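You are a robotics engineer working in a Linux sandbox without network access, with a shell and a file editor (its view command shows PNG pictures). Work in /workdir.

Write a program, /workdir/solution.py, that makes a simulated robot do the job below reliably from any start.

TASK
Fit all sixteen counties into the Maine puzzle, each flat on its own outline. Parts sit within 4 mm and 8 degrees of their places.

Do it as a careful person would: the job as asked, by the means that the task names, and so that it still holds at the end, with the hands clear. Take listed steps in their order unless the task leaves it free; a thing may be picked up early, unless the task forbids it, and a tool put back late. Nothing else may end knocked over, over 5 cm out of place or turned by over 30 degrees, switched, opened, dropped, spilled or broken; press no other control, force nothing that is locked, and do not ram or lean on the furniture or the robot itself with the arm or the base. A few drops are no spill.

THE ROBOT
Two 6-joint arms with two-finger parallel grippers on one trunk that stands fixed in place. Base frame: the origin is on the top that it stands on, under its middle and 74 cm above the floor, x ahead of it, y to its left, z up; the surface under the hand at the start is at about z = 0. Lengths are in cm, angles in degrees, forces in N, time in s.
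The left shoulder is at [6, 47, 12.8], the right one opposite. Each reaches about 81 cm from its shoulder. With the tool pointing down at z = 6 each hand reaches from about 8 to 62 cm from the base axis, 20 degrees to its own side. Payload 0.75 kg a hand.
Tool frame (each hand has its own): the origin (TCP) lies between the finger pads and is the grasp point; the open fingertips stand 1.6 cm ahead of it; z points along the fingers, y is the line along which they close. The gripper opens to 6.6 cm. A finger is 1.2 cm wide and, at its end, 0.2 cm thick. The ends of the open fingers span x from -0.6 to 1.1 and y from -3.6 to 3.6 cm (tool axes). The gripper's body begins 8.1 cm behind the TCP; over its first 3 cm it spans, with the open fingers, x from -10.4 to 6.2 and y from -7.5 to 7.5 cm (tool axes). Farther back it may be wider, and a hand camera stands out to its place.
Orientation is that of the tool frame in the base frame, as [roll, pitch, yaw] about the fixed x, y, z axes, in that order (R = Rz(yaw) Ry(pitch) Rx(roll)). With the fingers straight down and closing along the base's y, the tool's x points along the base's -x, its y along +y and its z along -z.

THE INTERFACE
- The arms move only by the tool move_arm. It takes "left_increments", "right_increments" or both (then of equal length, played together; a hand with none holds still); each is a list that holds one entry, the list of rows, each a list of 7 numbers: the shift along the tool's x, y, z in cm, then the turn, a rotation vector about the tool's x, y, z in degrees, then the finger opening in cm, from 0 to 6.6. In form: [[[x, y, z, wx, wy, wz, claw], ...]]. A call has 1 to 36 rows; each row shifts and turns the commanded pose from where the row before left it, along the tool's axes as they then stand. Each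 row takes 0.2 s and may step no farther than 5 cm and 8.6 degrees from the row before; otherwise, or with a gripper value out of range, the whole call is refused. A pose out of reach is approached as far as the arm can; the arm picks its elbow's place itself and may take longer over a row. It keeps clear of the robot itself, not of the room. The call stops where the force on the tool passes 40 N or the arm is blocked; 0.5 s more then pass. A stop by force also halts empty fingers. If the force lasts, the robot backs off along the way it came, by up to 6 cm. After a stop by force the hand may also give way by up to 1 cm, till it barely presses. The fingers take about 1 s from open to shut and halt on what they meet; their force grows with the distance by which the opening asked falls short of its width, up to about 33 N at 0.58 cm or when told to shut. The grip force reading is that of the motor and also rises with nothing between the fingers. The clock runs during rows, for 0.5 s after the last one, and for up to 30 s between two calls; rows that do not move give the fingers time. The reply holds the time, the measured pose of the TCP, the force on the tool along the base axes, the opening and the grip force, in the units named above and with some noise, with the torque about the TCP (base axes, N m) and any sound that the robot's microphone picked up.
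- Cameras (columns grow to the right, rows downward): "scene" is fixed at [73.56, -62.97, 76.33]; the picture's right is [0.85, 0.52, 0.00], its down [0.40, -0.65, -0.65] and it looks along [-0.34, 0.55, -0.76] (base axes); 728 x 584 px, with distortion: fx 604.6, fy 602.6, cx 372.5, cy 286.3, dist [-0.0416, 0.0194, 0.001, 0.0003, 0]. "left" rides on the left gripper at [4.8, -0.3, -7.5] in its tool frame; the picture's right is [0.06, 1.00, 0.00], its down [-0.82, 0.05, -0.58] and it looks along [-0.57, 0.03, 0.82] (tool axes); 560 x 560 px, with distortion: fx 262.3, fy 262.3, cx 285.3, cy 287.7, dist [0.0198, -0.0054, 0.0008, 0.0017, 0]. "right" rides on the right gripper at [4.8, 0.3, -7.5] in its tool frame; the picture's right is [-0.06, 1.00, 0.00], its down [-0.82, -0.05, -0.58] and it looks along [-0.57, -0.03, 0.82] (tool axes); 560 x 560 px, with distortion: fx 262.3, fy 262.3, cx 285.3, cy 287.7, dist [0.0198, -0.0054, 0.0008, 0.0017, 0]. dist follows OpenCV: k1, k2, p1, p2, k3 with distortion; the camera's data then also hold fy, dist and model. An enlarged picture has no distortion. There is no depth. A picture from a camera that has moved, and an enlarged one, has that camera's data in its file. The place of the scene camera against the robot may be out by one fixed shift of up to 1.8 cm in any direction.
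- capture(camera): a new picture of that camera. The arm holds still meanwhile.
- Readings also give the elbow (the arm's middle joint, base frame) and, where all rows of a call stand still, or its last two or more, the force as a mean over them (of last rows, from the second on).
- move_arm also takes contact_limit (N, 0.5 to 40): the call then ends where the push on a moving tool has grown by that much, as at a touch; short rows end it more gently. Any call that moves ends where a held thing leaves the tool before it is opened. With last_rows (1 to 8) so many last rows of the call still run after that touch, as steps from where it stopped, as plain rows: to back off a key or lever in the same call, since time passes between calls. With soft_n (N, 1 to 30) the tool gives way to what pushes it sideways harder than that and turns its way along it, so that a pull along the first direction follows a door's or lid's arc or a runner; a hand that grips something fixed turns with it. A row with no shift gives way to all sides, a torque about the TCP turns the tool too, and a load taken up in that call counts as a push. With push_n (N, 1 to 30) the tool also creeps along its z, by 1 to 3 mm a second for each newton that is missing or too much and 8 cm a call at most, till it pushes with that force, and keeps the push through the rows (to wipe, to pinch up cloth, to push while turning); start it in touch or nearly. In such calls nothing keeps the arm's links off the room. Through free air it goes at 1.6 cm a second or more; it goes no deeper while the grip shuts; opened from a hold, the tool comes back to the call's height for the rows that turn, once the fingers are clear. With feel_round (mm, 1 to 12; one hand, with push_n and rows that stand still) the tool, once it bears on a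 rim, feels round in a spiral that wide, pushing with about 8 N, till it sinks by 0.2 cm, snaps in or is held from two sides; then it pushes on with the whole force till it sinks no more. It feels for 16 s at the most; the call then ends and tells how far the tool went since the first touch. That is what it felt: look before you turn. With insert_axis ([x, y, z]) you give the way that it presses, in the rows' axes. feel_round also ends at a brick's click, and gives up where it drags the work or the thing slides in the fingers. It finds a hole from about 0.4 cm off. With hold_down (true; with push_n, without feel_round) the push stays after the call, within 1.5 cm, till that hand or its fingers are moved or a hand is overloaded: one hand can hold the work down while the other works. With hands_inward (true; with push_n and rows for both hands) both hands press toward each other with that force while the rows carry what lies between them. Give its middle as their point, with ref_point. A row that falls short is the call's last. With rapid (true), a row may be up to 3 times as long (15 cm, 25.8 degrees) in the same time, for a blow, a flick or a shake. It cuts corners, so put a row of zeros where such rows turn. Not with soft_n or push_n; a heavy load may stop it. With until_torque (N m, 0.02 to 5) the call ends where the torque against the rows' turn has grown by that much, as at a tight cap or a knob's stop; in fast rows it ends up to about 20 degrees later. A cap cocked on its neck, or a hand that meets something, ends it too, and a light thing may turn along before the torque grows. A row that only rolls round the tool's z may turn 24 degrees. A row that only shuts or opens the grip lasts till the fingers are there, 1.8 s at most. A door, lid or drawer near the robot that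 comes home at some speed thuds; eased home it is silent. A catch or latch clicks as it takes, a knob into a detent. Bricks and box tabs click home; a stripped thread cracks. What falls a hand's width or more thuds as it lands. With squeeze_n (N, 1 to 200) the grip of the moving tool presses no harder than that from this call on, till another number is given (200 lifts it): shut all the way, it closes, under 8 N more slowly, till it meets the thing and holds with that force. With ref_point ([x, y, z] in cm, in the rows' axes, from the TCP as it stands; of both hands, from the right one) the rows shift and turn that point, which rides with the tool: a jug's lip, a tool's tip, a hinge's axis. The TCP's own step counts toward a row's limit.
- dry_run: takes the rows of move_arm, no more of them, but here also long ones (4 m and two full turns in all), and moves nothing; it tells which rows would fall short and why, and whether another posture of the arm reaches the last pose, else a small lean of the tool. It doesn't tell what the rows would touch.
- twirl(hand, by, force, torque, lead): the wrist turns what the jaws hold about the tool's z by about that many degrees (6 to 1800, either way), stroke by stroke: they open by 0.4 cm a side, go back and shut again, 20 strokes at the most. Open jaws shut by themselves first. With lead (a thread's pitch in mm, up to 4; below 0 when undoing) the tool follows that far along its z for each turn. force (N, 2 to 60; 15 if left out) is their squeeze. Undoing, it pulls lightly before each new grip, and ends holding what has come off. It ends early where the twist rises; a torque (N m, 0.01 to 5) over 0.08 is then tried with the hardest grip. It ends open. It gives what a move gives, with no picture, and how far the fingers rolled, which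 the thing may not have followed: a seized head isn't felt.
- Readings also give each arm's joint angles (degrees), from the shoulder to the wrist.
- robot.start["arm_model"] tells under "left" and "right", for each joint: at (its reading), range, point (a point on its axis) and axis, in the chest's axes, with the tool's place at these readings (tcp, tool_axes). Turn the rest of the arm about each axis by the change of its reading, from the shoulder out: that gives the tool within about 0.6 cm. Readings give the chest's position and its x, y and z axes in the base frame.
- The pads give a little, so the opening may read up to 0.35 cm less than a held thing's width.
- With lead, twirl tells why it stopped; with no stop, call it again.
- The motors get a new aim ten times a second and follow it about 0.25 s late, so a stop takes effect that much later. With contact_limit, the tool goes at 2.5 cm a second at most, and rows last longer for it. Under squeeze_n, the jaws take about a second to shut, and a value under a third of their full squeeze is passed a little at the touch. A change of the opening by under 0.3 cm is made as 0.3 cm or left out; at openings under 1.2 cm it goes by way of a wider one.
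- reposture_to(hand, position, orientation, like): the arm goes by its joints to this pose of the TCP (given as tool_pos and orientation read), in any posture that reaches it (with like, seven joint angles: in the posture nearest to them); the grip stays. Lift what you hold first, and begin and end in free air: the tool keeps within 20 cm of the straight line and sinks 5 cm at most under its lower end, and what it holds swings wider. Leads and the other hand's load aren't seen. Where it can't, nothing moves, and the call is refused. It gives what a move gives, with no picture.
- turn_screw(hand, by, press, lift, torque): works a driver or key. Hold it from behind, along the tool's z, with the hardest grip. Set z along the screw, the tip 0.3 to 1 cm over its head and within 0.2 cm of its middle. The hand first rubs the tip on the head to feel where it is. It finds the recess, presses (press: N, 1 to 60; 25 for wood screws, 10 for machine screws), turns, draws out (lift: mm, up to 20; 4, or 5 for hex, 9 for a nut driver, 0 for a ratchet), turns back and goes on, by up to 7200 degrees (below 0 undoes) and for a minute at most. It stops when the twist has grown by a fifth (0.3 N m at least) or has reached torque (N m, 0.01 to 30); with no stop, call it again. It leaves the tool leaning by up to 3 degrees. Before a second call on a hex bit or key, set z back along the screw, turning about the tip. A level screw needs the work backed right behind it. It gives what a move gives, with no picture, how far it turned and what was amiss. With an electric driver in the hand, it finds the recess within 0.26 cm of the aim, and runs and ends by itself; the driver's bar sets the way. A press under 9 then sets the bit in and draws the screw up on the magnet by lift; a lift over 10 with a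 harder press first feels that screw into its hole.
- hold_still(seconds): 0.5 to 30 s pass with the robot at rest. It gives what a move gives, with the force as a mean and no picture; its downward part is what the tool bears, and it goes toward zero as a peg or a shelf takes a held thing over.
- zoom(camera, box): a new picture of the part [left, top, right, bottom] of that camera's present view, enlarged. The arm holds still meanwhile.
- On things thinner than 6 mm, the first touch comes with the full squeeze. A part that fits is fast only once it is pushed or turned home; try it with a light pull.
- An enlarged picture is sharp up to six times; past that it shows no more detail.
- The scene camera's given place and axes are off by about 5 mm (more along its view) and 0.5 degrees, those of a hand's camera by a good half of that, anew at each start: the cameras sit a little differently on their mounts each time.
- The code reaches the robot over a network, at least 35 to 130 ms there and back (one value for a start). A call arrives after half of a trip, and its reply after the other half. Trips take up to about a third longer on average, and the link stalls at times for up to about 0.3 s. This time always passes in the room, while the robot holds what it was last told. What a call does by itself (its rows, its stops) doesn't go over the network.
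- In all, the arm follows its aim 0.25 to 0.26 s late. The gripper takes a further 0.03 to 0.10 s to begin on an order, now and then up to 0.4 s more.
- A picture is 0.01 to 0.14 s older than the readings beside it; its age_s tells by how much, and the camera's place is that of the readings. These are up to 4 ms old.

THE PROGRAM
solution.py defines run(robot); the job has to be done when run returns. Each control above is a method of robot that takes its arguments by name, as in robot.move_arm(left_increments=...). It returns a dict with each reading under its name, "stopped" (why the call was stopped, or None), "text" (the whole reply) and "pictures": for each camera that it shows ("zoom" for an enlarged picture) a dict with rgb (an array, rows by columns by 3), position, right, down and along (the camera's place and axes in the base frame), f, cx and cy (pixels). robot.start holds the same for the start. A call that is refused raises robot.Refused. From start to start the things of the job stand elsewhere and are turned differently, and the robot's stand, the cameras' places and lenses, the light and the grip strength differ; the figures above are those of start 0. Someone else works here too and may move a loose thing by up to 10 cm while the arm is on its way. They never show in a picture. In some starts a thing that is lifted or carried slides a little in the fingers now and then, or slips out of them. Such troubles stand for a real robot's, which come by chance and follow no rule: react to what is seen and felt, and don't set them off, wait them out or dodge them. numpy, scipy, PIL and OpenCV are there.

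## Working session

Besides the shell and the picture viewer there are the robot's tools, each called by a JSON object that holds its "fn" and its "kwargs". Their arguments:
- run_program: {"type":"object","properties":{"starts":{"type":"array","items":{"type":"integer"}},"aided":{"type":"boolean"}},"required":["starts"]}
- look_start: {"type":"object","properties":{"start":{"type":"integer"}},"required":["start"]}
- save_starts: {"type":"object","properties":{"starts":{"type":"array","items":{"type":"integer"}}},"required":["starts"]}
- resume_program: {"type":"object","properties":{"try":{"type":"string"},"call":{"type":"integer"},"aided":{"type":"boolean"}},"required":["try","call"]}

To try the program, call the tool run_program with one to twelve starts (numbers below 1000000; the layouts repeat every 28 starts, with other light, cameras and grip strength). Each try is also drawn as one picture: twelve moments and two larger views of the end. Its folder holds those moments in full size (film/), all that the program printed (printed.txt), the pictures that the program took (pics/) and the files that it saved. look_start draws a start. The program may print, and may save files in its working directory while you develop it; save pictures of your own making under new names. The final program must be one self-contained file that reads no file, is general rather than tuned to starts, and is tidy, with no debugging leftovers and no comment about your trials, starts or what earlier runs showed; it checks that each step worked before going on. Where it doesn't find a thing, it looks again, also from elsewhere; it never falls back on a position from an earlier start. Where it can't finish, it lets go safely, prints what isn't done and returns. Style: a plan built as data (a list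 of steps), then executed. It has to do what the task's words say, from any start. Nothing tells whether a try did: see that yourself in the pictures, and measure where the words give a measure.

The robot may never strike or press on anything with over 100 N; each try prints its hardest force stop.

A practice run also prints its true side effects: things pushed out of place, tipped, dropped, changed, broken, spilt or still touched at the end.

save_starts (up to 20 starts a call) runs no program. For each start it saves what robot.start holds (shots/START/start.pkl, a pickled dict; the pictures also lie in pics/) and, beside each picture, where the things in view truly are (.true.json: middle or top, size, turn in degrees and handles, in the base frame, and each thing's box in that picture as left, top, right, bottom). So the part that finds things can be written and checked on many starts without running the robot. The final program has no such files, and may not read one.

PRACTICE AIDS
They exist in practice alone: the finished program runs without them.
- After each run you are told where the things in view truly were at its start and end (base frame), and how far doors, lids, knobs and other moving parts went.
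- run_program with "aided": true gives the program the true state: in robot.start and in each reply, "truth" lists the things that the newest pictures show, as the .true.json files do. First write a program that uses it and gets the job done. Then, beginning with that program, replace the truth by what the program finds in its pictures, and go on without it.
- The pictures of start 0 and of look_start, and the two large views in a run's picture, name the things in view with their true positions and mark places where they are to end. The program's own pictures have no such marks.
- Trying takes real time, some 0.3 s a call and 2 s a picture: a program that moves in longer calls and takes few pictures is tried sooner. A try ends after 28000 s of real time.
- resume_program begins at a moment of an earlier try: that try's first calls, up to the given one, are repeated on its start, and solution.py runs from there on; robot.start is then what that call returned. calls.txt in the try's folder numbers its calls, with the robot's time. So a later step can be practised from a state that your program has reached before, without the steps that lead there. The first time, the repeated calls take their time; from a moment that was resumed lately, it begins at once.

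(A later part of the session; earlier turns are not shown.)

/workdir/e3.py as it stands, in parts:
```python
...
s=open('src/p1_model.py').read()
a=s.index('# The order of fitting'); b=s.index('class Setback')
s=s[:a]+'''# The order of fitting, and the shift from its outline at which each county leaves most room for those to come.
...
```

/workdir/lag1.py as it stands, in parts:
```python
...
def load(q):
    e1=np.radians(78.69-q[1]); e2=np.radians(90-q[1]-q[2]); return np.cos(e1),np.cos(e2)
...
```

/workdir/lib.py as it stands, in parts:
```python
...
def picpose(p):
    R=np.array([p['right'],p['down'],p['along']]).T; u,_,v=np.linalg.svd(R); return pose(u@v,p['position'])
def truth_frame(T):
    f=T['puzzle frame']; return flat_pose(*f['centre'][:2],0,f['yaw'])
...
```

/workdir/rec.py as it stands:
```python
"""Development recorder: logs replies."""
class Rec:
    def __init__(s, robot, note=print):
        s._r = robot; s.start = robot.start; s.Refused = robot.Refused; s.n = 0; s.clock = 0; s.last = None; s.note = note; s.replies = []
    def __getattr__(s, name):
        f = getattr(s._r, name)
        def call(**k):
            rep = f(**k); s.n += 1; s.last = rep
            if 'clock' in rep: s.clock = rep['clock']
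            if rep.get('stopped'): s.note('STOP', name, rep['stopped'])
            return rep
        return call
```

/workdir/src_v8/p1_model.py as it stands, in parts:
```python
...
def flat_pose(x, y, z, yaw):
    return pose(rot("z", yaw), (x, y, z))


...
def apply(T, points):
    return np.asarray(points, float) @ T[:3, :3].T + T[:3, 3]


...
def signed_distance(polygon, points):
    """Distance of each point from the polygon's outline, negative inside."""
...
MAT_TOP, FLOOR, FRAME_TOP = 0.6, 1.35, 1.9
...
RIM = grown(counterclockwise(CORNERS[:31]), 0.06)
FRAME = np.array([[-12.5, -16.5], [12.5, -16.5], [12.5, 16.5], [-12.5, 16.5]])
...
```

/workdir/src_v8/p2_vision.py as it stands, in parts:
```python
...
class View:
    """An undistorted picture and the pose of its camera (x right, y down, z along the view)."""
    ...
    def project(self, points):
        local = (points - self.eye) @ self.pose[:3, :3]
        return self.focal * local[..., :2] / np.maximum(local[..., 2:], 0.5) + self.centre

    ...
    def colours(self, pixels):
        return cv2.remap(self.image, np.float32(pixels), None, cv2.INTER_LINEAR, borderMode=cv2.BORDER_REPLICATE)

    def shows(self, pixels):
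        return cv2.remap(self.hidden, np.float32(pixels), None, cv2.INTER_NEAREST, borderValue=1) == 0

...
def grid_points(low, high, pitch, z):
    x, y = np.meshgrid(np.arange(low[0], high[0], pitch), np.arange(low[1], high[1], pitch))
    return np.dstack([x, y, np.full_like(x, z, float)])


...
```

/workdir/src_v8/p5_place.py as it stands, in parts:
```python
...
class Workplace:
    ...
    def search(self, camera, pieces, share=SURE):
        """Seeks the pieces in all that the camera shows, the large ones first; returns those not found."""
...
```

```bash
cd /workdir && sed -n 1270,1680p solution.py
```

```text
        """The scene camera's view of the piece; brings the frame and the pieces beside it up to date by that."""
        view = self.look(self.scene, piece.surroundings(4))
        fit = self.fit_frame(view, self.frame, FINE)
        if fit.good(0.7, 100):
            self.move_frame(fit.pose)
        elif fit.in_view > 30 and fit.share < 0.5:
            self.track_frame()
        for other in self.beside(piece):
            self.refit_flat(other, [view])
        return view

    def look_down(self, arm, piece):
        """The hand camera's view of the piece; corrects the arm's model by the puzzle round it."""
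        view = self.look(arm.camera)
        rest, edges = view.without_pieces([(piece, piece.pose)], 0.25), puzzle_edges(self.beside(piece), self.frame)
        fits = []
        for doubt in (0.12, 0.4, 0.9):
            spread, reaches = [1.7 * doubt] * 3 + [doubt] * 3, (2 * doubt + 0.1, doubt + 0.12) + FINE
            fits.append(locate_camera([rest], self.frame, spread, reaches, edges))
            if fits[-1].good(0.8, 100):
                break
        fit = max(fits, key=lambda fit: fit.count)
        if fit.good(0.55, 25):
            view.pose = fit.pose
            arm.correct(fit.pose)
        return view

    def measure(self, arm, piece, share=DOUBTFUL):
        """Refines the pose of a piece over the puzzle with two cameras; tells whether it is seen there."""
        wide, close = self.look_round(piece), self.look_down(arm, piece)
        for views in ([close, wide], [close]):
            fit = self.fit_piece(piece, views, (2, 2, 3, 0.2, 0.2, 0.2))
            if fit.good(share, 5 if arm.load else 20):
                piece.pose = fit.pose
                if arm.load:
                    arm.held = inverse(arm.tool) @ piece.pose
                return True
        return False

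    def inspect(self, arm, piece):
        if not self.measure(arm, piece):
            raise Setback(f"{piece.name} is not where it should be")

    # Grasps and free places.

    def obstacles(self, piece):
        """Balls for the knobs and corners of the other pieces, the frame's edge and the robot's trunk."""
        balls = [[*point, 0] for point in apply(self.frame, at_height(sample_outline(FRAME, 1.0, 0)[0], FRAME_TOP))]
        for other in self.others(piece):
            balls += [[*apply(other.pose, z * UP), 0.6] for z in (1.3, 2.2)]
            balls += [[*corner, 0] for corner in apply(other.pose, at_height(other.outline, THICKNESS))]
        balls += [[*apply(self.arms["right"].base, z * UP), 10.0] for z in range(0, 31, 5)]
        return np.array(balls)

    def costs(self, arm, piece, T, opening, grasps=GRASPS):
        balls = self.obstacles(piece)
        return np.array([grasp_cost(arm, T @ grasp, opening, balls) for grasp in grasps])

    def fitting_costs(self, arm, piece):
        """How awkward each grasp is for lowering the piece, sliding it to its goal and watching it meanwhile."""
        goal, entry = self.frame @ piece.goal, self.frame @ self.way_in(piece)[0]
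        costs = np.maximum(*(self.costs(arm, piece, T, TIGHT_OPENING) for T in (goal, entry)))
        for k in np.flatnonzero(np.isfinite(costs)):
            scene_eye = apply(inverse(goal @ GRASPS[k]), self.scene.pose[:3, 3])
            costs[k] += hiding_cost(piece, GRASPS[k], arm.mount[:3, 3], scene_eye)
        return costs

    def free_places(self, piece, arms):
        """Level poses for the piece, apart from the others, those first that are handy for these arms."""
        spots = grid_points((-42, -12), (43, 37), 3, 0).reshape(-1, 3)
        ahead = apply(inverse(arms[0].base), spots)[:, 0]
        spots = spots[(ahead > 24) & (spots[:, 1] > -MAT_HALF[1])]
        strain = sum((np.linalg.norm((spots - arm.root)[:, :2], axis=1) - 42) ** 2 for arm in arms)
        for spot in spots[np.argsort(strain)]:
            for yaw in range(0, 360, 30):
                T = flat_pose(*spot[:2], self.ground(spot), yaw)
                if self.lies_level(piece, T, 0.9):
                    yield T

    def choose(self, piece):
        """An arm, a grasp and, if it cannot well take the piece straight home, a place to set it down on the way."""
        arms = list(self.arms.values())
        picks = {arm: 0.4 * self.costs(arm, piece, piece.pose, TIGHT_OPENING + 0.4) + failure_costs(piece, arm)
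                 for arm in arms}
        puts = {arm: self.fitting_costs(arm, piece) + 0.5 * failure_costs(piece, arm) for arm in arms}
        options = [((picks[arm] + puts[arm]).min(), arm, (picks[arm] + puts[arm]).argmin(), None) for arm in arms]
        first, second = (min(arms, key=lambda arm: costs[arm].min()) for costs in (picks, puts))
        detour = 2.5
        if min(option[0] for option in options) > picks[first].min() + puts[second].min() + detour:
            firsts, seconds = np.argsort(picks[first])[:30:3], np.argsort(puts[second])[:30:3]
            for T in itertools.islice(self.free_places(piece, (first, second)), 100):
                there, back = (costs[arm][best] + 0.4 * self.costs(arm, piece, T, PICK_OPENING, GRASPS[best])
                               for arm, costs, best in ((first, picks, firsts), (second, puts, seconds)))
                options.append((there.min() + back.min() + detour, first, firsts[there.argmin()], T))
        cost, arm, index, place = min(options, key=lambda option: option[0])
        if not np.isfinite(cost):
            piece.found = False
            raise Setback(f"no hand can take {piece.name} where it lies")
        return arm, GRASPS[index], place

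    def way_in(self, piece, moved=None):
        """The way in between the others as they lie, or as they would with one of them moved to its goal."""
        return way_in(piece, [other.footprint(other.goal if other is moved else self.in_frame(other))
                              for other in self.others(piece) if other.found])


# ------------------------------------------------------------------------------------------------ the job

class Job(Workplace):
    """The steps of the plan. Each tells whether it worked, or raises a Setback."""

    # Setting up.

    def park(self):
        for arm in self.arms.values():
            arm.order = WIDE_OPEN
            arm.travel(PARKED) if arm.aim_known else arm.reposture(PARKED)
        return all(np.abs(arm.joints - PARKED).max() < 8 for arm in self.arms.values())

    def find_frame(self):
        """Finds the frame, takes it for the world's origin and places the scene camera against it."""
        view = self.look(self.scene)
        ahead = apply(self.arms["right"].base, (42, 0, 0))[:2]
        frame, _ = spot_frame(view, ahead - 25, ahead + 25)
        self.scene.balance(view, frame)
        self.scene.pose = inverse(frame) @ self.scene.pose
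        for arm in self.arms.values():
            arm.base = inverse(frame) @ arm.base
            arm.refresh()
        given = self.scene.pose
        view = self.look(self.scene, WHOLE_FRAME)
        self.scene.pose = locate_camera([view], self.frame, [2] * 6, (1.5, 0.8, 0.4, 0.2, 0.12, 0.1)).pose
        quarters = [self.look(self.scene, at_height(FRAME / 2 + corner / 2, FRAME_TOP)) for corner in FRAME]
        fit = locate_camera(quarters, self.frame, [2] * 6, (0.15, 0.1, 0.07))
        self.scene.pose = fit.pose if fit.good(0.7, 200) else given
        return fit.good(0.7, 200)

    def view_from(self, arm, place, lean, roll, aside):
        """What the hand's camera shows from that place over the frame, or None if the hand does not get there."""
        place = apply(self.frame, np.multiply(place, (-arm.side, 1, 1)))
        poses = (arm.leaning(place, lean + more, arm.side * roll, arm.side * aside) for more in range(0, 40, 5))
        q = next((q for q in map(arm.joints_for, poses) if q is not None), None)
        if q is None:
            return None
        self.make_way(arm)
        with contextlib.suppress(Setback):
            arm.travel(q)
        return self.look(arm.camera)

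    def balance(self, hand):
        """Takes the colour cast out of the hand's camera."""
        view = self.view_from(self.arms[hand], *MAT_VIEW)
        return view is not None and self.arms[hand].camera.balance(view)

    def calibrate(self, hand):
        """Looks at the frame from several sides to learn where the hand truly is."""
        arm = self.arms[hand]
        for viewpoint in FRAME_VIEWS:
            view = self.view_from(arm, *viewpoint)
            if view is None or not self.track_frame():
                continue
            reaches = (3, 2.2, 1.5, 1, 0.6, 0.35, 0.2, 0.12, 0.1)[0 if len(arm.sightings) < 3 else 2:]
            fit = locate_camera([view], self.frame, [4] * 3 + [2] * 3, reaches)
            if fit.good(0.8, 150):
                arm.learn(fit)
        return len(arm.sightings) >= 5

    def survey(self):
        return self.find([piece for piece in self.pieces.values() if not piece.found])

    # Handling.

    def approach(self, arm, piece, grasp):
        """Brings the open hand over the piece and looks whether that still lies as it did."""
        self.mind_heights()
        self.make_way(arm)
        balls = self.obstacles(piece)
        arm.order = next((opening for opening in (PICK_OPENING, 2.6, 2.2)
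                          if gripper_gap(piece.pose @ grasp, opening, balls) > 0.4), TIGHT_OPENING)
        arm.held, arm.aim_known, expected = inverse(grasp), False, piece.pose
        arm.travel(piece.pose)
        piece.seated = False
        if not (self.is_over_frame(piece.pose) and self.measure(arm, piece, SURE)
                or self.identify(piece, arm.camera, piece.pose[:3, 3])):
            raise Setback(f"{piece.name} is gone")
        if not (alike(expected, piece.pose, 15, 20, 2) and body_gap(piece.pose @ grasp, balls) > 0):
            raise Setback(f"{piece.name} lies otherwise than it did")

    def pick(self, arm, piece, grasp):
        """Takes the piece by its knob."""
        self.approach(arm, piece, grasp)
        arm.move(lifted(piece.pose, 1.8))
        arm.settle(lifted(piece.pose, 1.8), (3, 3, 4, 0.2, 0.2, 0.5), 4)
        if not (self.is_over_frame(piece.pose) and self.measure(arm, piece, SURE)
                or self.resight(arm, piece, (1.5, 1.5, 5, 0.4, 0.4, 0.3))):
            raise Setback(f"{piece.name} is not seen between the fingers")
        arm.move(piece.pose, 0.6)
        arm.settle(piece.pose, (2, 2, 4, 0.15, 0.12, 0.17), 5)
        arm.grip(0.0)
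        if not EMPTY_WIDTH < arm.width < 1.5:
            piece.found = False
            raise Setback(f"the fingers missed the knob of {piece.name}")
        arm.load, arm.held, arm.taken_at = piece, inverse(arm.tool) @ piece.pose, arm.joints
        arm.held[1, 3] = inverse(grasp)[1, 3]
        piece.pose = arm.tool @ arm.held

    def carry(self, arm, target):
        """Takes the load to above the target and measures how it sits in the hand there."""
        arm.travel(target)
        if self.resight(arm, arm.load, (2, 2, 5, 0.2, 0.2, 0.2)):
            arm.held = inverse(arm.tool) @ arm.load.pose

    def release(self, arm):
        """Opens the fingers a little and rises clear of the knobs."""
        arm.load = None
        arm.grip(TIGHT_OPENING)
        arm.rise()

    def set_down(self, arm, place):
        self.carry(arm, place)
        arm.move(lifted(place, 0.6))
        arm.settle(lifted(place, 0.6), (2, 2, 5, 0.3, 0.3, 0.3), 3)
        with contextlib.suppress(Setback):
            arm.move(place, 0.4, free=False)
        self.release(arm)

    def set_aside(self, arm):
        """Sets the load down on a free place, or failing that where it was taken from."""
        piece, grasp = arm.load, inverse(arm.held)
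        places = itertools.islice(self.free_places(piece, [arm]), 200)
        with contextlib.suppress(Setback):
            self.set_down(arm, min(places, key=lambda T: self.costs(arm, piece, T, PICK_OPENING, [grasp])[0]))
        if arm.load:
            with contextlib.suppress(Setback):
                arm.travel(arm.taken_at)
                arm.drive([arm.taken_at], 0.5, free=False)

    def free_hands(self):
        """Lets go of what a hand still holds: at its goal if it has got there, or else out of the way."""
        for arm in self.arms.values():
            if arm.load and not self.is_nearly_there(arm.load):
                self.set_aside(arm)
            if arm.order < TIGHT_OPENING:
                self.release(arm)
        return True

    def line_up(self, arm, piece):
        """Holds the piece just over the spot where it has most room; returns that spot and the tolerance there."""
        tilt = np.degrees(0.12 / piece.radius)
        above = self.frame @ lifted(self.way_in(piece)[0], 1.45)
        arm.move(above, 1.0)
        arm.settle(above, (tilt, tilt, 1.0, 0.15, 0.15, 0.25), 4)
        self.inspect(arm, piece)
        entry, space = self.way_in(piece)
        if space < -0.15:
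            raise Setback(f"there is no room for {piece.name}")
        slack = np.clip(0.4 * space, 0.04, 0.1)
        tolerance = (tilt, tilt, np.degrees(0.7 * slack / piece.radius), slack, slack, 0.15)
        arm.settle(self.frame @ lifted(entry, 1.0), tolerance, 14)
        return entry, tolerance

    def sink(self, arm, piece, entry, tolerance, persist):
        """Tells whether the piece goes in at that spot. With persist, it is eased off an edge that it lands on."""
        for _ in range(3):
            sunk = self.frame @ lifted(entry, HOVER)
            for _ in range(4):
                arm.nudge(sunk, tolerance, free=False)
                shortfall = -arm.error(sunk)[5]
                if shortfall > 0.38 and not persist:
                    return False
                if shortfall < 0.15:
                    break
            self.inspect(arm, piece)
            if self.height_over_floor(piece) < 0.45:
                return True
        return False

    def lower(self, arm, piece):
        """Takes the piece down into the recess. Where it lands on an edge, it is lifted and lined up anew."""
        self.carry(arm, self.frame @ self.way_in(piece)[0])
        if not self.track_frame():
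            raise Setback("the frame is not seen")
        if not any(self.sink(arm, piece, *self.line_up(arm, piece), persist=attempt > 2) for attempt in range(5)):
            raise Setback(f"{piece.name} does not go in")

    def slide(self, arm, piece):
        """Slides the piece to its goal, just over the floor; loose neighbours give way to it."""
        tilt = np.degrees(0.12 / piece.radius)
        tolerance = np.array([tilt, tilt, np.degrees(0.05 / piece.radius), 0.04, 0.04, 0.1])
        for _ in range(2):
            target = self.frame @ lifted(piece.goal, HOVER)
            if np.all(np.abs(arm.error(target)[2:]) < 1.6 * tolerance[2:]):
                break
            arm.settle(target, tolerance, 6, level=False)
            self.inspect(arm, piece)

    def place(self, piece):
        """Brings the piece to its goal, by way of a free place if need be; tells whether it lies there."""
        for _ in range(3):
            if not piece.found and not self.find([piece]):
                return False
            arm, grasp, stopover = self.choose(piece)
            piece.failures.append((arm, grasp))
            self.pick(arm, piece, grasp)
            if stopover is not None:
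                self.set_down(arm, stopover)
                piece.failures.pop()
                continue
            if self.is_nearly_there(piece):
                self.inspect(arm, piece)
            else:
                self.lower(arm, piece)
            self.slide(arm, piece)
            self.release(arm)
            self.inspect(arm, piece)
            piece.seated = self.is_seated(piece)
            break
        if piece.seated:
            piece.failures.clear()
        return piece.seated

    def make_room(self, piece):
        """Sets right the neighbours that narrow the piece's place most."""
        lost = [other for other in self.near(piece, self.frame @ piece.home, 0.5) if not other.found]
        if lost:
            self.find(lost)
        for _ in range(2):
            space = self.way_in(piece)[1]
            if space > 0.06:
                return
            gains = {other: self.way_in(piece, other)[1] - space
                     for other in self.near(piece, self.frame @ piece.home, 0.5)}
            other = max(gains, key=gains.get, default=None)
            if other is None or gains[other] < 0.012:
                return
            self.place(other)

    def fit(self, name):
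        piece = self.pieces[name]
        if not piece.seated:
            if piece.failures:
                self.review()
            if not self.is_nearly_there(piece):
                self.make_room(piece)
            self.place(piece)
        return piece.seated

    def seems_seated(self, piece):
        """Whether the scene camera shows the piece in place, and no pose with one end up suits it much better."""
        view = self.look(self.scene, piece.surroundings(1))
        flat = self.refit_flat(piece, [view])
        free = self.fit_piece(piece, [view], (10, 10, 5, 0.3, 0.3, 0.4))
        heights = apply(free.pose, at_height(piece.outline, 0))[:, 2]
        if free.good(SURE, 1.1 * flat.count) and np.ptp(heights) > 0.4:
            sight = view.eye - free.pose[:3, 3]
            piece.pose = shifted(free.pose, (FLOOR - heights.min()) * sight / sight[2])
        return flat.good(SURE, 25) and self.is_seated(piece)

    def review(self):
        """Looks the puzzle over with the scene camera; a piece that seems out of place gets a look from close by."""
        self.make_way()
        self.track_frame()
        for piece in [piece for piece in self.pieces.values() if piece.seated and not self.seems_seated(piece)]:
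            piece.seated = False
            with contextlib.suppress(Setback):
                arm, grasp, _ = self.choose(piece)
                self.approach(arm, piece, grasp)
                piece.seated = self.is_seated(piece)
        if all(map(self.lies_in_recess, self.pieces.values())):
            for piece in self.pieces.values():
                piece.goal = piece.home
        return True


# A step that fits a county does nothing where that one is in place, so each round also mends what came before.
FITTING = [("fit", name) for name in LEANINGS]
PLAN = [("park",), ("find_frame",),
        ("balance", "right"), ("calibrate", "right"), ("balance", "left"), ("calibrate", "left"), ("survey",),
        *FITTING[:7], ("review",), *FITTING[:13], ("review",),
        *FITTING, ("review",), *FITTING, ("review",), *FITTING, ("park",)]
ESSENTIAL = {"find_frame", "calibrate"}
TRIES = 4


def carry_out(robot, job, step, arguments):
    """Tries a step until it works, each time with empty hands; tells whether it did."""
    for _ in range(TRIES):
        try:
            if job.free_hands() and getattr(job, step)(*arguments):
                return True
        except (Setback, robot.Refused) as trouble:
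            print(f"{' '.join([step, *arguments])}: {trouble}")
    return False


def run(robot):
    job = Job(robot)
    for step, *arguments in PLAN:
        done = carry_out(robot, job, step, arguments)
        if not done and step in ESSENTIAL:
            print(f"Stopped: the step {step} does not work.")
            break
    left_out = [piece.name for piece in job.pieces.values() if not piece.seated]
    print("Not in place: " + ", ".join(left_out) if left_out else "All sixteen counties are in place.")
```

```bash
cd /workdir && cat show2.py; cat lib.py; cat dev_solution.py; sed -n 36,143p runs/037_start1040/calls.txt | tr '\n' ';'
```

```text
import sys,cv2,numpy as np,glob
n=int(sys.argv[1]); w=int(sys.argv[2]); ims=[]
for spec in sys.argv[3:]:
    run,i=spec.split(':'); 
    path=glob.glob(f'runs/{run.replace("s","_start")}/pics/{int(i[1:]):03d}_*.png')[0] if i[0]=='p' else f'runs/{run.replace("s","_start")}/dbg/{int(i):03d}.jpg'
    im=cv2.imread(path); h=im.shape[0]*w//im.shape[1]; im=cv2.resize(im,(w,h),interpolation=cv2.INTER_AREA); im=np.pad(im,((0,w-h),(0,0),(0,0))); cv2.putText(im,spec,(4,16),0,.5,(0,255,255),2); ims.append(im)
ims+=[ims[0]*0]*(-len(ims)%n)
cv2.imwrite('view/a.png',np.vstack([np.hstack(ims[i:i+n]) for i in range(0,len(ims),n)]))
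import pickle,json,time,glob,os
for _f in sorted(glob.glob('/workdir/src/p[0-9]_*.py')): exec(compile(open(_f).read(),_f,'exec'))
np.set_printoptions(suppress=True,precision=3,linewidth=220)
def picpose(p):
    R=np.array([p['right'],p['down'],p['along']]).T; u,_,v=np.linalg.svd(R); return pose(u@v,p['position'])
def truth_frame(T):
    f=T['puzzle frame']; return flat_pose(*f['centre'][:2],0,f['yaw'])
def truth_piece(T,p):
    t=T[p.name.lower()+' piece']; mid=(p.outline.max(0)+p.outline.min(0))/2
    R=rot('z',t['yaw']); return inverse(truth_frame(T))@pose(R,np.array(t['centre'][:2]+[t['foot_top_z'][0]])-R@np.r_[mid,0])
def draw_piece(im,v,p,T,col=(255,255,255),k=1):
    for z in (0,THICKNESS):
        cv2.polylines(im,[np.int32(16*(k*(v.project(apply(T,at_height(p.outline,z)))+.5)-.5))],True,col,1,cv2.LINE_AA,4)
    cv2.polylines(im,[cv2.convexHull(np.int32(16*(k*(v.project(knob_solid(T,0))+.5)-.5)))],True,col,1,cv2.LINE_AA,4)
def bgr(v): return np.ascontiguousarray(np.uint8(np.clip(v.image,0,255))[...,::-1])
def sheet(ims,n,path='/workdir/view/a.png',w=400):
    ims=[cv2.resize(i,(w,w*ims[0].shape[0]//ims[0].shape[1]),interpolation=cv2.INTER_AREA) for i in ims]; ims+=[ims[0]*0]*(-len(ims)%n)
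    cv2.imwrite(path,np.vstack([np.hstack(ims[i:i+n]) for i in range(0,len(ims),n)]))
_LOG={'f':None,'r':None,'n':0}
def brief(T): return np.r_[T[:3,3],yaw_of(T),tilt_of(T)].round(2)
def note(*a,pic=None):
    if _LOG['f'] is None: return
    tag=''
    if pic:
        v,items=pic; _LOG['n']+=1; tag=f" <{_LOG['n']}>"; im=bgr(v); im[v.hidden>0]=im[v.hidden>0]*.6+[0,0,60]
        for p,T in items: draw_piece(im,v,p,T)
        os.makedirs('dbg',exist_ok=True); job=_LOG.get('job'); w=copy.copy(v); w.image=cv2.imencode('.png',np.uint8(np.clip(v.image*.8,0,255)))[1]; w.hidden=cv2.imencode('.png',v.hidden)[1]
        pickle.dump((w.__dict__,[(p.name,T) for p,T in items],job.frame,{n:p.pose for n,p in job.pieces.items()},a[:1]),open(f"dbg/{_LOG['n']:03d}.pkl",'wb')); cv2.imwrite(f"dbg/{_LOG['n']:03d}.jpg",im)
    if a or tag: print(f"[{_LOG['r'].n}]",*[np.array2string(x,precision=2,max_line_width=200,separator=' ').replace('  ',' ') if isinstance(x,np.ndarray) else x for x in a],tag,file=_LOG['f'],flush=True)
def start_log(r,job): _LOG.update(f=open('log.txt','w'),r=r,n=0,job=job)
def load_dbg(run,k):
    d,items,frame,poses,a=pickle.load(open(f'/workdir/runs/{run}/dbg/{k:03d}.pkl','rb')); v=View.__new__(View); v.__dict__.update(d)
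    v.image=np.float32(cv2.imdecode(v.image,-1))/.8; v.hidden=cv2.imdecode(v.hidden,-1)
    job=Job.__new__(Job); job.frame=frame; job.pieces={n:Piece(n) for n in COUNTIES}
    for n,T in poses.items(): job.pieces[n].pose=T
    return v,[(job.pieces[n],T) for n,T in items],job,a
def draw_matches(v,edges,T,reach=.08,k=2):
    im=cv2.resize(bgr(v),None,fx=k,fy=k,interpolation=cv2.INTER_CUBIC); im[cv2.resize(v.hidden,None,fx=k,fy=k,interpolation=0)>0]//=2
    for (pts,px,nr,n),col in zip(edges(v,T,reach),((255,0,0),(0,0,255))):
        for a,b in zip(v.project(apply(T,pts)),px):
            cv2.circle(im,tuple(np.int32((k*(b+.5)-.5)*16)),24,col,-1,cv2.LINE_AA,4); cv2.circle(im,tuple(np.int32((k*(a+.5)-.5)*16)),10,(255,255,255),-1,cv2.LINE_AA,4)
    return im
def zoom_view(run,call,like,gains):
    from PIL import Image
    calls=[l.split() for l in open(f'/workdir/runs/{run}/calls.txt') if l[0].isdigit()]; zooms=[int(c[0]) for c in calls if c[-1]=='zoom']
    files=sorted(glob.glob(f'/workdir/runs/{run}/pics/*zoom*.json'),key=lambda f:int(os.path.basename(f).split('_')[0])); f=files[zooms.index(call)]
    p=json.load(open(f)); p['rgb']=np.array(Image.open(f[:-5]+'.png').convert('RGB')); return View(p,like.pose,gains)
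def scene_gains(run):
    import re
    return np.array(re.findall(r'\[([^\]]*)\]',[l for l in open(f'/workdir/runs/{run}/log.txt') if '] gains' in l][0])[2].split(),float)
import sys,pickle; sys.path.insert(0,'/workdir')
import numpy as np, lib
from rec import Rec
def run(robot):
    r=Rec(robot,lib.note); D=[]; drive=lib.Arm.drive
    def logged(s,path,stride=3.5,free=True):
        before=(r.n,s.hand,s.joints.copy(),s.aim.copy(),s.bias.copy(),np.array(path),stride,free,bool(s.load))
        drive(s,path,stride,free); D.append(before+(s.aim.copy(),s.joints.copy(),s.bias.copy(),s.usual_bias.copy()))
    lib.Arm.drive=logged
    try: lib.run(r)
    finally:
        pickle.dump((D,{h:(a.sightings,a.errors,a.base,a.mount) for h,a in lib._LOG['job'].arms.items()}),open('drives.pkl','wb'))
        lib.Arm.drive=drive
36 60.4 s zoom;37 63.6 s move_arm;38 66.2 s move_arm;39 66.2 s zoom;40 68.9 s move_arm;41 69.0 s zoom;42 69.1 s zoom;43 72.1 s move_arm;44 72.2 s zoom;45 72.3 s zoom;46 77.3 s move_arm;47 77.4 s zoom;48 77.5 s zoom;49 85.6 s move_arm;50 90.0 s move_arm;51 90.1 s zoom;52 90.2 s zoom;53 94.6 s move_arm;54 94.7 s zoom;55 94.8 s zoom;56 102.8 s move_arm;57 104.0 s move_arm;58 104.1 s zoom;59 104.2 s zoom;60 111.2 s move_arm;61 111.3 s zoom;62 111.4 s zoom;63 114.7 s move_arm;64 114.8 s zoom;65 114.9 s zoom;66 117.1 s move_arm;67 117.1 s zoom;68 117.2 s zoom;69 120.2 s move_arm;70 120.2 s zoom;71 120.3 s zoom;72 125.3 s move_arm;73 125.4 s zoom;74 125.5 s zoom;75 133.4 s move_arm;76 137.8 s move_arm;77 137.9 s zoom;78 138.0 s zoom;79 142.4 s move_arm;80 142.5 s zoom;81 142.6 s zoom;82 150.8 s move_arm;83 152.0 s move_arm;84 152.1 s zoom;85 152.2 s zoom;86 159.2 s move_arm;87 159.2 s zoom;88 159.4 s zoom;89 162.6 s move_arm;90 162.7 s zoom;91 162.8 s zoom;92 165.0 s move_arm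;93 165.1 s zoom;94 165.2 s zoom;95 168.2 s move_arm;96 168.3 s zoom;97 168.4 s zoom;98 173.5 s move_arm;99 173.6 s zoom;100 173.7 s zoom;101 181.7 s move_arm;102 186.4 s move_arm;103 186.5 s zoom;104 186.6 s zoom;105 191.0 s move_arm;106 191.1 s zoom;107 191.2 s zoom;108 199.1 s move_arm;109 200.3 s move_arm;110 200.4 s zoom;111 200.5 s zoom;112 207.7 s move_arm;113 207.7 s zoom;114 207.9 s zoom;115 211.1 s move_arm;116 211.2 s zoom;117 211.3 s zoom;118 213.5 s move_arm;119 213.6 s zoom;120 213.7 s zoom;121 216.5 s move_arm;122 216.6 s zoom;123 216.7 s zoom;124 221.6 s move_arm;125 221.7 s zoom;126 221.8 s zoom;127 229.9 s move_arm;128 234.8 s move_arm;129 235.0 s zoom;130 235.1 s zoom;131 239.4 s move_arm;132 239.5 s zoom;133 239.6 s zoom;134 247.7 s move_arm;135 248.8 s move_arm;136 248.9 s zoom;137 249.1 s zoom;138 256.0 s move_arm;139 256.1 s zoom;140 256.1 s zoom;141 259.3 s move_arm;142 259.4 s zoom;143 259.5 s zoom;
```

```bash
cd /workdir && cat > t80.py <<'EOF'
import glob,os,json,cv2,numpy as np,sys
run=sys.argv[1]
calls=[l.split() for l in open(f'/workdir/runs/{run}/calls.txt') if l[0].isdigit()]; zooms=[int(c[0]) for c in calls if c[-1]=='zoom']
files=sorted(glob.glob(f'/workdir/runs/{run}/pics/*zoom*.json'),key=lambda f:int(os.path.basename(f).split('_')[0]))
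print(len(zooms),len(files))
ims=[]
for c in map(int,sys.argv[2:]):
    f=files[zooms.index(c)]; im=cv2.imread(f[:-5]+'.png'); im=cv2.resize(im,(420,420),interpolation=cv2.INTER_AREA); cv2.putText(im,str(c),(5,20),0,.6,(0,255,255),2); ims.append(im)
ims+=[ims[0]*0]*(-len(ims)%3)
cv2.imwrite('view/a.png',np.vstack([np.hstack(ims[i:i+3]) for i in range(0,len(ims),3)]))
print(open(f).read()[:900])
EOF
python t80.py 037_start1040 39 41 44 47 51 54 58 61 64; ls *.py | tr '\n' ' '; cat rec.py
```

```text
88 88
{"position": [36.66, 28.77, 22.33], "right": [0.0875, 0.9907, -0.1041], "down": [0.6579, 0.021, 0.7528], "along": [0.748, -0.1344, -0.6499], "f": 265.8, "cx": 286.9, "cy": 288.6, "age_s": 0.024}
ba.py ba2.py blk.py build.py chk.py dev.py dev_solution.py digest.py drv.py e1.py e2.py e3.py e4.py e5.py ed.py kin1.py kin2.py kin3.py lag1.py lib.py model0.py model1.py plot.py rec.py rect.py show.py show2.py show3.py snap.py solution.py solution_v6.py solution_v8.py stress_solution.py t1.py t10.py t11.py t12.py t13.py t14.py t15.py t16.py t17.py t18.py t19.py t2.py t20.py t21.py t22.py t23.py t24.py t25.py t26.py t27.py t28.py t29.py t3.py t30.py t31.py t32.py t33.py t34.py t35.py t36.py t37.py t38.py t39.py t4.py t40.py t41.py t42.py t43.py t44.py t45.py t46.py t47.py t48.py t49.py t5.py t50.py t51.py t52.py t53.py t54.py t55.py t56.py t57.py t58.py t59.py t6.py t60.py t61.py t62.py t63.py t64.py t65.py t66.py t67.py t68.py t7.py t70.py t71.py t72.py t73.py t74.py t75.py t76.py t77.py t78.py t8.py t80.py t9.py tips.py """Development recorder: logs replies."""
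class Rec:
    def __init__(s, robot, note=print):
        s._r = robot; s.start = robot.start; s.Refused = robot.Refused; s.n = 0; s.clock = 0; s.last = None; s.note = note; s.replies = []
    def __getattr__(s, name):
        f = getattr(s._r, name)
        def call(**k):
            rep = f(**k); s.n += 1; s.last = rep
            if 'clock' in rep: s.clock = rep['clock']
            if rep.get('stopped'): s.note('STOP', name, rep['stopped'])
            return rep
        return call
```

View /workdir/view/a.png

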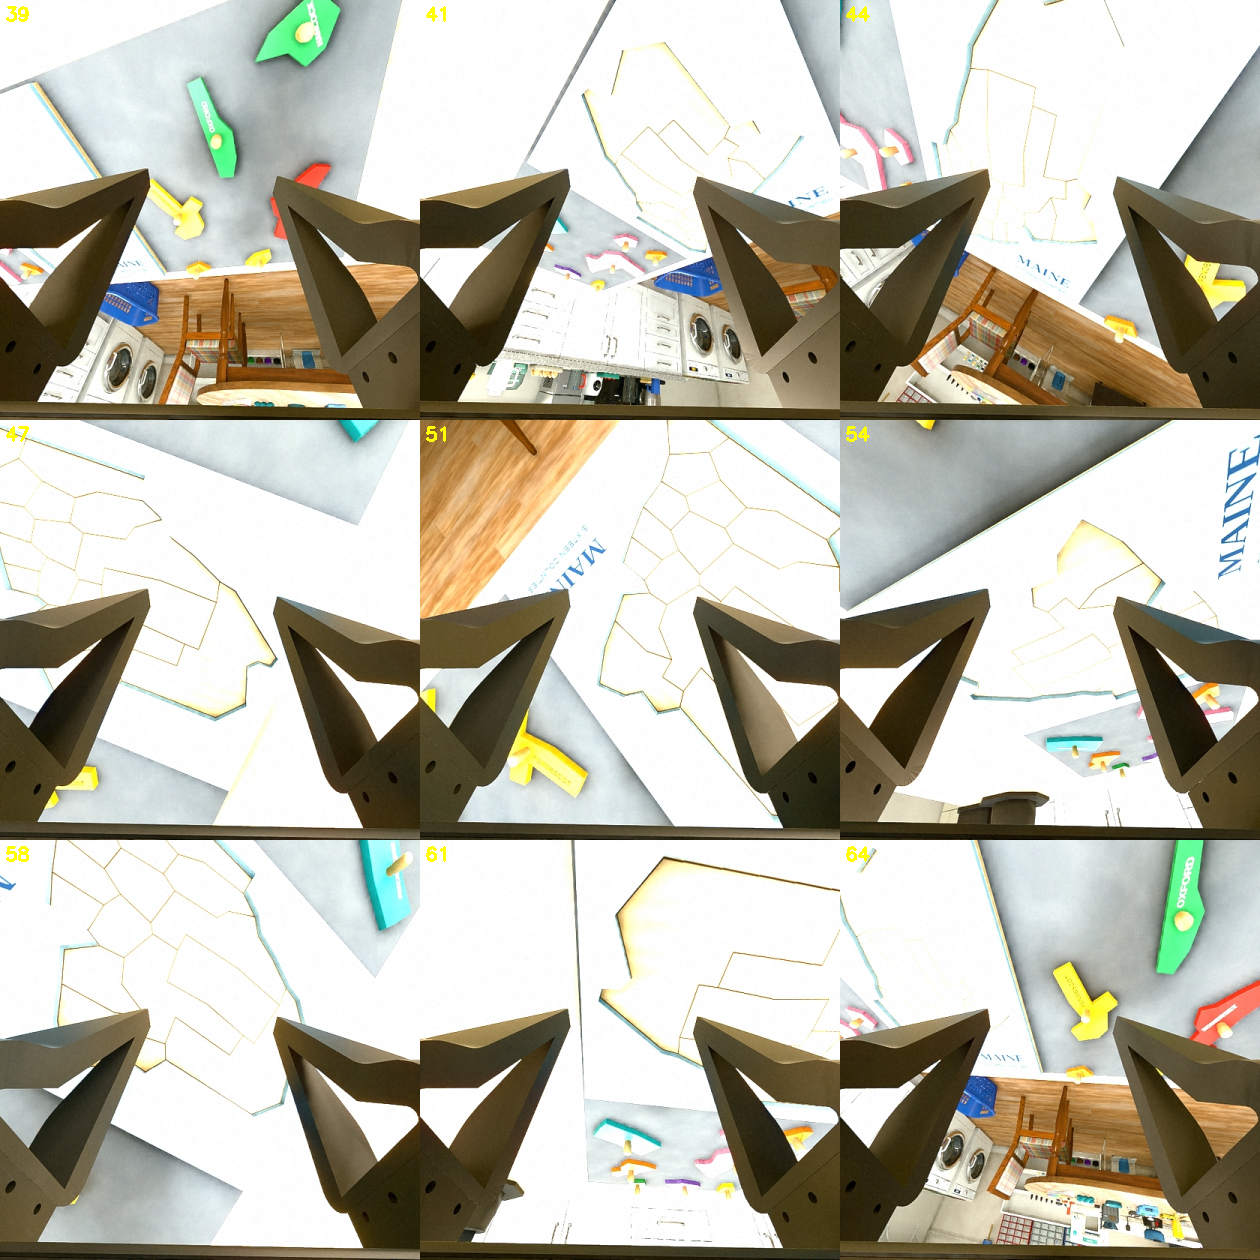

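```bash
cd /workdir && cat > t81.py <<'EOF'
from lib import *
from PIL import Image
import re
rows=[]
def level(path,truth):
    p=json.load(open(path[:-4]+'.json')); p['rgb']=np.array(Image.open(path).convert('RGB'))
    v=View(p,picpose(p),np.ones(3))
    g=grid_points((-12,-16),(12,16),0.7,FRAME_TOP).reshape(-1,3); blue=g[signed_distance(RIM,g)>2.0]; blue=blue[signed_distance(FRAME,blue)<-2]
    px=v.project(apply(truth,blue))[None]; ok=v.shows(px)
    if 'scene' not in path: ok&=(np.abs(px[...,0]-285)<80)|(px[...,1]<220)
    c=v.colours(px)[ok]
    return (np.median(c,0) if len(c)>5 else np.zeros(3)), (p['rgb'].min(2)>250).mean(), p['rgb'].mean()
for d in sorted(glob.glob('shots/*'),key=lambda s:int(s.split('/')[1])):
    fs=glob.glob(d+'/pics/*scene.true.json')+glob.glob(d+'/*scene.true.json')
    T=json.load(open(fs[0]))
    if isinstance(T,list): T={t['name']:t for t in T}
    if 'things' in T: T={t['name']:t for t in T['things']} if isinstance(T['things'],list) else T['things']
    F=truth_frame(T)
    for cam in ('left','right','scene'):
        rows.append((int(d.split('/')[1]),cam,*level(glob.glob(d+f'/pics/*{cam}.png')[0],F)))
F=flat_pose(49.5,7,0,90)
for cam in ('left','right','scene'): rows.append((1040,cam,*level(f'runs/037_start1040/pics/000_{cam}.png',F)))
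rows.sort(key=lambda r:-r[2][0])
print(len(rows))
for r in rows[:40]: print(r[0],r[1],r[2],round(r[3],2),round(r[4]))
EOF
python t81.py; python - <<'EOF'
import cv2,numpy as np
ims=[cv2.resize(cv2.imread(f'/workdir/runs/037_start1040/pics/000_{c}.png'),(420,420)) for c in ('left','right','scene')]
cv2.imwrite('/workdir/view/a.png',np.hstack(ims))
EOF
```

```text
507
1040 left [254.27  254.452 254.47 ] 0.44 182
7 scene [230.42  254.661 254.736] 0.02 140
44 right [228.156 254.441 254.406] 0.0 129
1005 scene [225.151 253.129 254.344] 0.0 138
43 left [222.    250.335 254.07 ] 0.0 131
59 right [218.061 254.796 254.906] 0.0 120
1001 right [216.781 254.188 254.094] 0.01 148
31 right [215.5   254.719 254.833] 0.0 138
14 left [214.444 254.483 254.558] 0.0 141
118 right [213.645 254.066 254.703] 0.0 150
28 right [213.5   253.496 254.156] 0.0 131
99 scene [213.    237.176 244.076] 0.0 143
1 scene [212.065 253.853 254.195] 0.0 129
7 right [211.008 252.969 253.91 ] 0.0 138
106 right [209.845 252.965 254.866] 0.0 127
102 left [209.156 254.174 254.094] 0.0 139
2014 right [207.812 253.5   254.238] 0.0 120
68 right [207.574 239.75  254.836] 0.0 123
56 right [207.047 237.96  252.266] 0.0 135
1003 right [206.907 236.39  239.   ] 0.0 125
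86 scene [206.008 252.118 254.974] 0.0 148
48 right [205.75 254.   255.  ] 0.0 142
91 right [205.531 240.438 254.812] 0.0 119
40 right [204.662 245.07  255.   ] 0.0 106
1003 left [204.514 241.885 250.352] 0.0 124
46 scene [204.477 242.111 254.098] 0.0 112
32 scene [204.374 246.657 252.405] 0.0 118
53 scene [203.388 240.906 253.616] 0.0 125
41 scene [203.016 254.339 254.809] 0.0 149
91 left [202.969 245.625 253.672] 0.0 136
61 scene [202.463 246.063 254.921] 0.0 122
104 scene [202.256 239.292 252.456] 0.0 151
99 right [201.988 227.227 240.322] 0.0 118
2005 scene [201.349 239.429 243.025] 0.0 137
43 scene [201.273 217.276 218.   ] 0.0 119
36 right [200.938 242.117 254.879] 0.0 125
59 left [200.774 253.831 254.424] 0.0 133
117 scene [200.553 233.125 247.621] 0.0 116
8 right [200.552 253.479 254.941] 0.0 105
101 scene [200.151 239.915 254.533] 0.0 152
```

View /workdir/view/a.png

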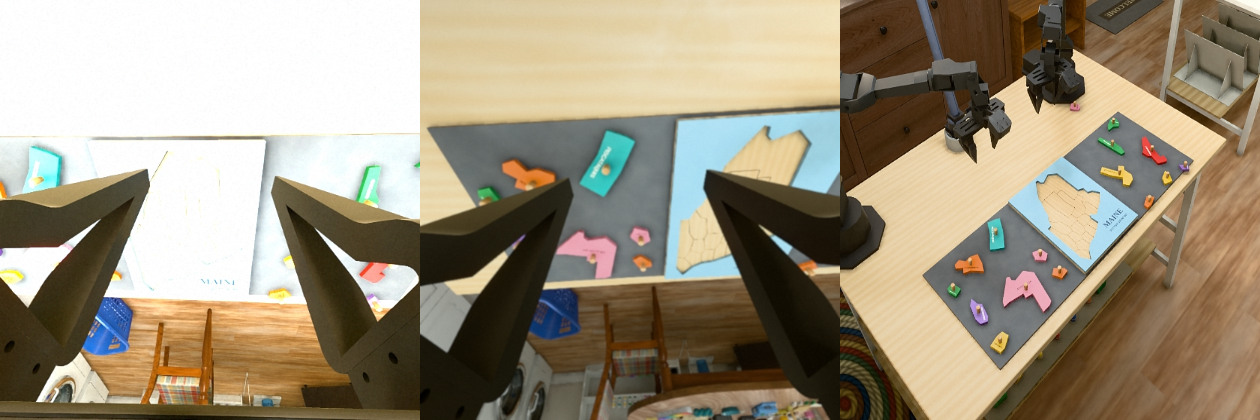

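{"fn": "save_starts", "kwargs": {"starts": [1040,3000,3001,3002,3003,3004,3005,3006,3007,3008,3009,3010,3011,3012,3013,3014,3015,3016,3017,3018]}}

```text
shots/1040: start.pkl, pics/000_scene.true.json, pics/000_right.true.json, pics/000_left.true.json
shots/3000: start.pkl, pics/000_scene.true.json, pics/000_right.true.json, pics/000_left.true.json
shots/3001: start.pkl, pics/000_scene.true.json, pics/000_right.true.json, pics/000_left.true.json
shots/3002: start.pkl, pics/000_scene.true.json, pics/000_right.true.json, pics/000_left.true.json
shots/3003: start.pkl, pics/000_scene.true.json, pics/000_right.true.json, pics/000_left.true.json
shots/3004: start.pkl, pics/000_scene.true.json, pics/000_right.true.json, pics/000_left.true.json
shots/3005: start.pkl, pics/000_scene.true.json, pics/000_right.true.json, pics/000_left.true.json
shots/3006: start.pkl, pics/000_scene.true.json, pics/000_right.true.json, pics/000_left.true.json
shots/3007: start.pkl, pics/000_scene.true.json, pics/000_right.true.json, pics/000_left.true.json
shots/3008: start.pkl, pics/000_scene.true.json, pics/000_right.true.json, pics/000_left.true.json
shots/3009: start.pkl, pics/000_scene.true.json, pics/000_right.true.json, pics/000_left.true.json
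shots/3010: start.pkl, pics/000_scene.true.json, pics/000_right.true.json, pics/000_left.true.json
shots/3011: start.pkl, pics/000_scene.true.json, pics/000_right.true.json, pics/000_left.true.json
shots/3012: start.pkl, pics/000_scene.true.json, pics/000_right.true.json, pics/000_left.true.json
shots/3013: start.pkl, pics/000_scene.true.json, pics/000_right.true.json, pics/000_left.true.json
shots/3014: start.pkl, pics/000_scene.true.json, pics/000_right.true.json, pics/000_left.true.json
shots/3015: start.pkl, pics/000_scene.true.json, pics/000_right.true.json, pics/000_left.true.json
shots/3016: start.pkl, pics/000_scene.true.json, pics/000_right.true.json, pics/000_left.true.json
shots/3017: start.pkl, pics/000_scene.true.json, pics/000_right.true.json, pics/000_left.true.json
shots/3018: start.pkl, pics/000_scene.true.json, pics/000_right.true.json, pics/000_left.true.json
```

{"fn": "save_starts", "kwargs": {"starts": [3019,3020,3021,3022,3023,3024,3025,3026,3027,3028,3029,3030,3031,3032,3033,3034,3035,3036,3037,3038]}}

```text
shots/3019: start.pkl, pics/000_scene.true.json, pics/000_right.true.json, pics/000_left.true.json
shots/3020: start.pkl, pics/000_scene.true.json, pics/000_right.true.json, pics/000_left.true.json
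shots/3021: start.pkl, pics/000_scene.true.json, pics/000_right.true.json, pics/000_left.true.json
shots/3022: start.pkl, pics/000_scene.true.json, pics/000_right.true.json, pics/000_left.true.json
shots/3023: start.pkl, pics/000_scene.true.json, pics/000_right.true.json, pics/000_left.true.json
shots/3024: start.pkl, pics/000_scene.true.json, pics/000_right.true.json, pics/000_left.true.json
shots/3025: start.pkl, pics/000_scene.true.json, pics/000_right.true.json, pics/000_left.true.json
shots/3026: start.pkl, pics/000_scene.true.json, pics/000_right.true.json, pics/000_left.true.json
shots/3027: start.pkl, pics/000_scene.true.json, pics/000_right.true.json, pics/000_left.true.json
shots/3028: start.pkl, pics/000_scene.true.json, pics/000_right.true.json, pics/000_left.true.json
shots/3029: start.pkl, pics/000_scene.true.json, pics/000_right.true.json, pics/000_left.true.json
shots/3030: start.pkl, pics/000_scene.true.json, pics/000_right.true.json, pics/000_left.true.json
shots/3031: start.pkl, pics/000_scene.true.json, pics/000_right.true.json, pics/000_left.true.json
shots/3032: start.pkl, pics/000_scene.true.json, pics/000_right.true.json, pics/000_left.true.json
shots/3033: start.pkl, pics/000_scene.true.json, pics/000_right.true.json, pics/000_left.true.json
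shots/3034: start.pkl, pics/000_scene.true.json, pics/000_right.true.json, pics/000_left.true.json
shots/3035: start.pkl, pics/000_scene.true.json, pics/000_right.true.json, pics/000_left.true.json
shots/3036: start.pkl, pics/000_scene.true.json, pics/000_right.true.json, pics/000_left.true.json
shots/3037: start.pkl, pics/000_scene.true.json, pics/000_right.true.json, pics/000_left.true.json
shots/3038: start.pkl, pics/000_scene.true.json, pics/000_right.true.json, pics/000_left.true.json
```

{"fn": "save_starts", "kwargs": {"starts": [3064,3092,3120,3148,3176,3204,3232,3260,3288,3316,3039,3040,3041,3042,3043,3044,3045,3046,3047,3048]}}

```text
shots/3064: start.pkl, pics/000_scene.true.json, pics/000_right.true.json, pics/000_left.true.json
shots/3092: start.pkl, pics/000_scene.true.json, pics/000_right.true.json, pics/000_left.true.json
shots/3120: start.pkl, pics/000_scene.true.json, pics/000_right.true.json, pics/000_left.true.json
shots/3148: start.pkl, pics/000_scene.true.json, pics/000_right.true.json, pics/000_left.true.json
shots/3176: start.pkl, pics/000_scene.true.json, pics/000_right.true.json, pics/000_left.true.json
shots/3204: start.pkl, pics/000_scene.true.json, pics/000_right.true.json, pics/000_left.true.json
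shots/3232: start.pkl, pics/000_scene.true.json, pics/000_right.true.json, pics/000_left.true.json
shots/3260: start.pkl, pics/000_scene.true.json, pics/000_right.true.json, pics/000_left.true.json
shots/3288: start.pkl, pics/000_scene.true.json, pics/000_right.true.json, pics/000_left.true.json
shots/3316: start.pkl, pics/000_scene.true.json, pics/000_right.true.json, pics/000_left.true.json
shots/3039: start.pkl, pics/000_scene.true.json, pics/000_right.true.json, pics/000_left.true.json
shots/3040: start.pkl, pics/000_scene.true.json, pics/000_right.true.json, pics/000_left.true.json
shots/3041: start.pkl, pics/000_scene.true.json, pics/000_right.true.json, pics/000_left.true.json
shots/3042: start.pkl, pics/000_scene.true.json, pics/000_right.true.json, pics/000_left.true.json
shots/3043: start.pkl, pics/000_scene.true.json, pics/000_right.true.json, pics/000_left.true.json
shots/3044: start.pkl, pics/000_scene.true.json, pics/000_right.true.json, pics/000_left.true.json
shots/3045: start.pkl, pics/000_scene.true.json, pics/000_right.true.json, pics/000_left.true.json
shots/3046: start.pkl, pics/000_scene.true.json, pics/000_right.true.json, pics/000_left.true.json
shots/3047: start.pkl, pics/000_scene.true.json, pics/000_right.true.json, pics/000_left.true.json
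shots/3048: start.pkl, pics/000_scene.true.json, pics/000_right.true.json, pics/000_left.true.json
```

```bash
cd /workdir; cat > t82.py <<'EOF'
import glob,numpy as np,cv2,re
rows={}
for f in glob.glob('shots/*/pics/000_*.png')+glob.glob('runs/*/pics/000_*.png'):
    if 'zoom' in f: continue
    m=re.search(r'(shots/|start)(\d+)',f)
    if not m: continue
    im=cv2.imread(f); rows[(m.group(1),int(m.group(2)),f.split('_')[-1][:-4])]=((im.min(2)>250).mean(),im.mean(),np.percentile(im.mean(2),90))
print(len(rows),len({k[1] for k in rows}))
for k,v in sorted(rows.items(),key=lambda r:-r[1][0])[:10]: print(k,np.round(v,3))
print()
for k,v in sorted(rows.items(),key=lambda r:r[1][2])[:10]: print(k,np.round(v,3))
EOF
python t82.py
```

```text
796 264
('shots/', 1040, 'left') [  0.438 182.473 255.   ]
('start', 1040, 'left') [  0.438 182.473 255.   ]
('shots/', 3027, 'left') [1.82000e-01 1.52720e+02 2.54667e+02]
('shots/', 124, 'left') [1.23000e-01 1.37971e+02 2.54000e+02]
('shots/', 3001, 'scene') [8.10000e-02 1.53225e+02 2.52000e+02]
('start', 1019, 'scene') [2.80000e-02 1.23139e+02 2.41000e+02]
('shots/', 7, 'scene') [2.00000e-02 1.39722e+02 2.44333e+02]
('shots/', 64, 'scene') [1.50000e-02 1.41293e+02 2.40667e+02]
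('shots/', 3008, 'scene') [1.40000e-02 1.30666e+02 2.31000e+02]
('shots/', 54, 'scene') [1.30000e-02 1.18619e+02 2.32000e+02]

('shots/', 15, 'right') [  0.     76.226 141.667]
('shots/', 1008, 'right') [  0.     93.331 165.333]
('shots/', 3035, 'right') [  0.     95.231 170.   ]
('shots/', 26, 'scene') [  0.    111.071 172.333]
('shots/', 3012, 'left') [  0.     94.865 172.333]
('shots/', 25, 'right') [  0.     94.463 175.   ]
('shots/', 3025, 'left') [  0.     86.051 175.   ]
('shots/', 3260, 'right') [  0.     80.444 176.   ]
('shots/', 3009, 'left') [  0.     98.352 179.333]
('start', 1029, 'right') [  0.     99.5   179.667]
```

```bash
cd /workdir && python - <<'EOF'
import cv2,numpy as np
ims=[]
for s,c in ((3027,'left'),(124,'left'),(3001,'scene'),(15,'right'),(7,'scene'),(44,'right')):
    im=cv2.resize(cv2.imread(f'/workdir/shots/{s}/pics/000_{c}.png'),(420,420)); cv2.putText(im,f'{s} {c}',(5,20),0,.6,(0,0,255),2); ims.append(im)
cv2.imwrite('/workdir/view/a.png',np.vstack([np.hstack(ims[:3]),np.hstack(ims[3:])]))
EOF
```

```text
(no output)
```

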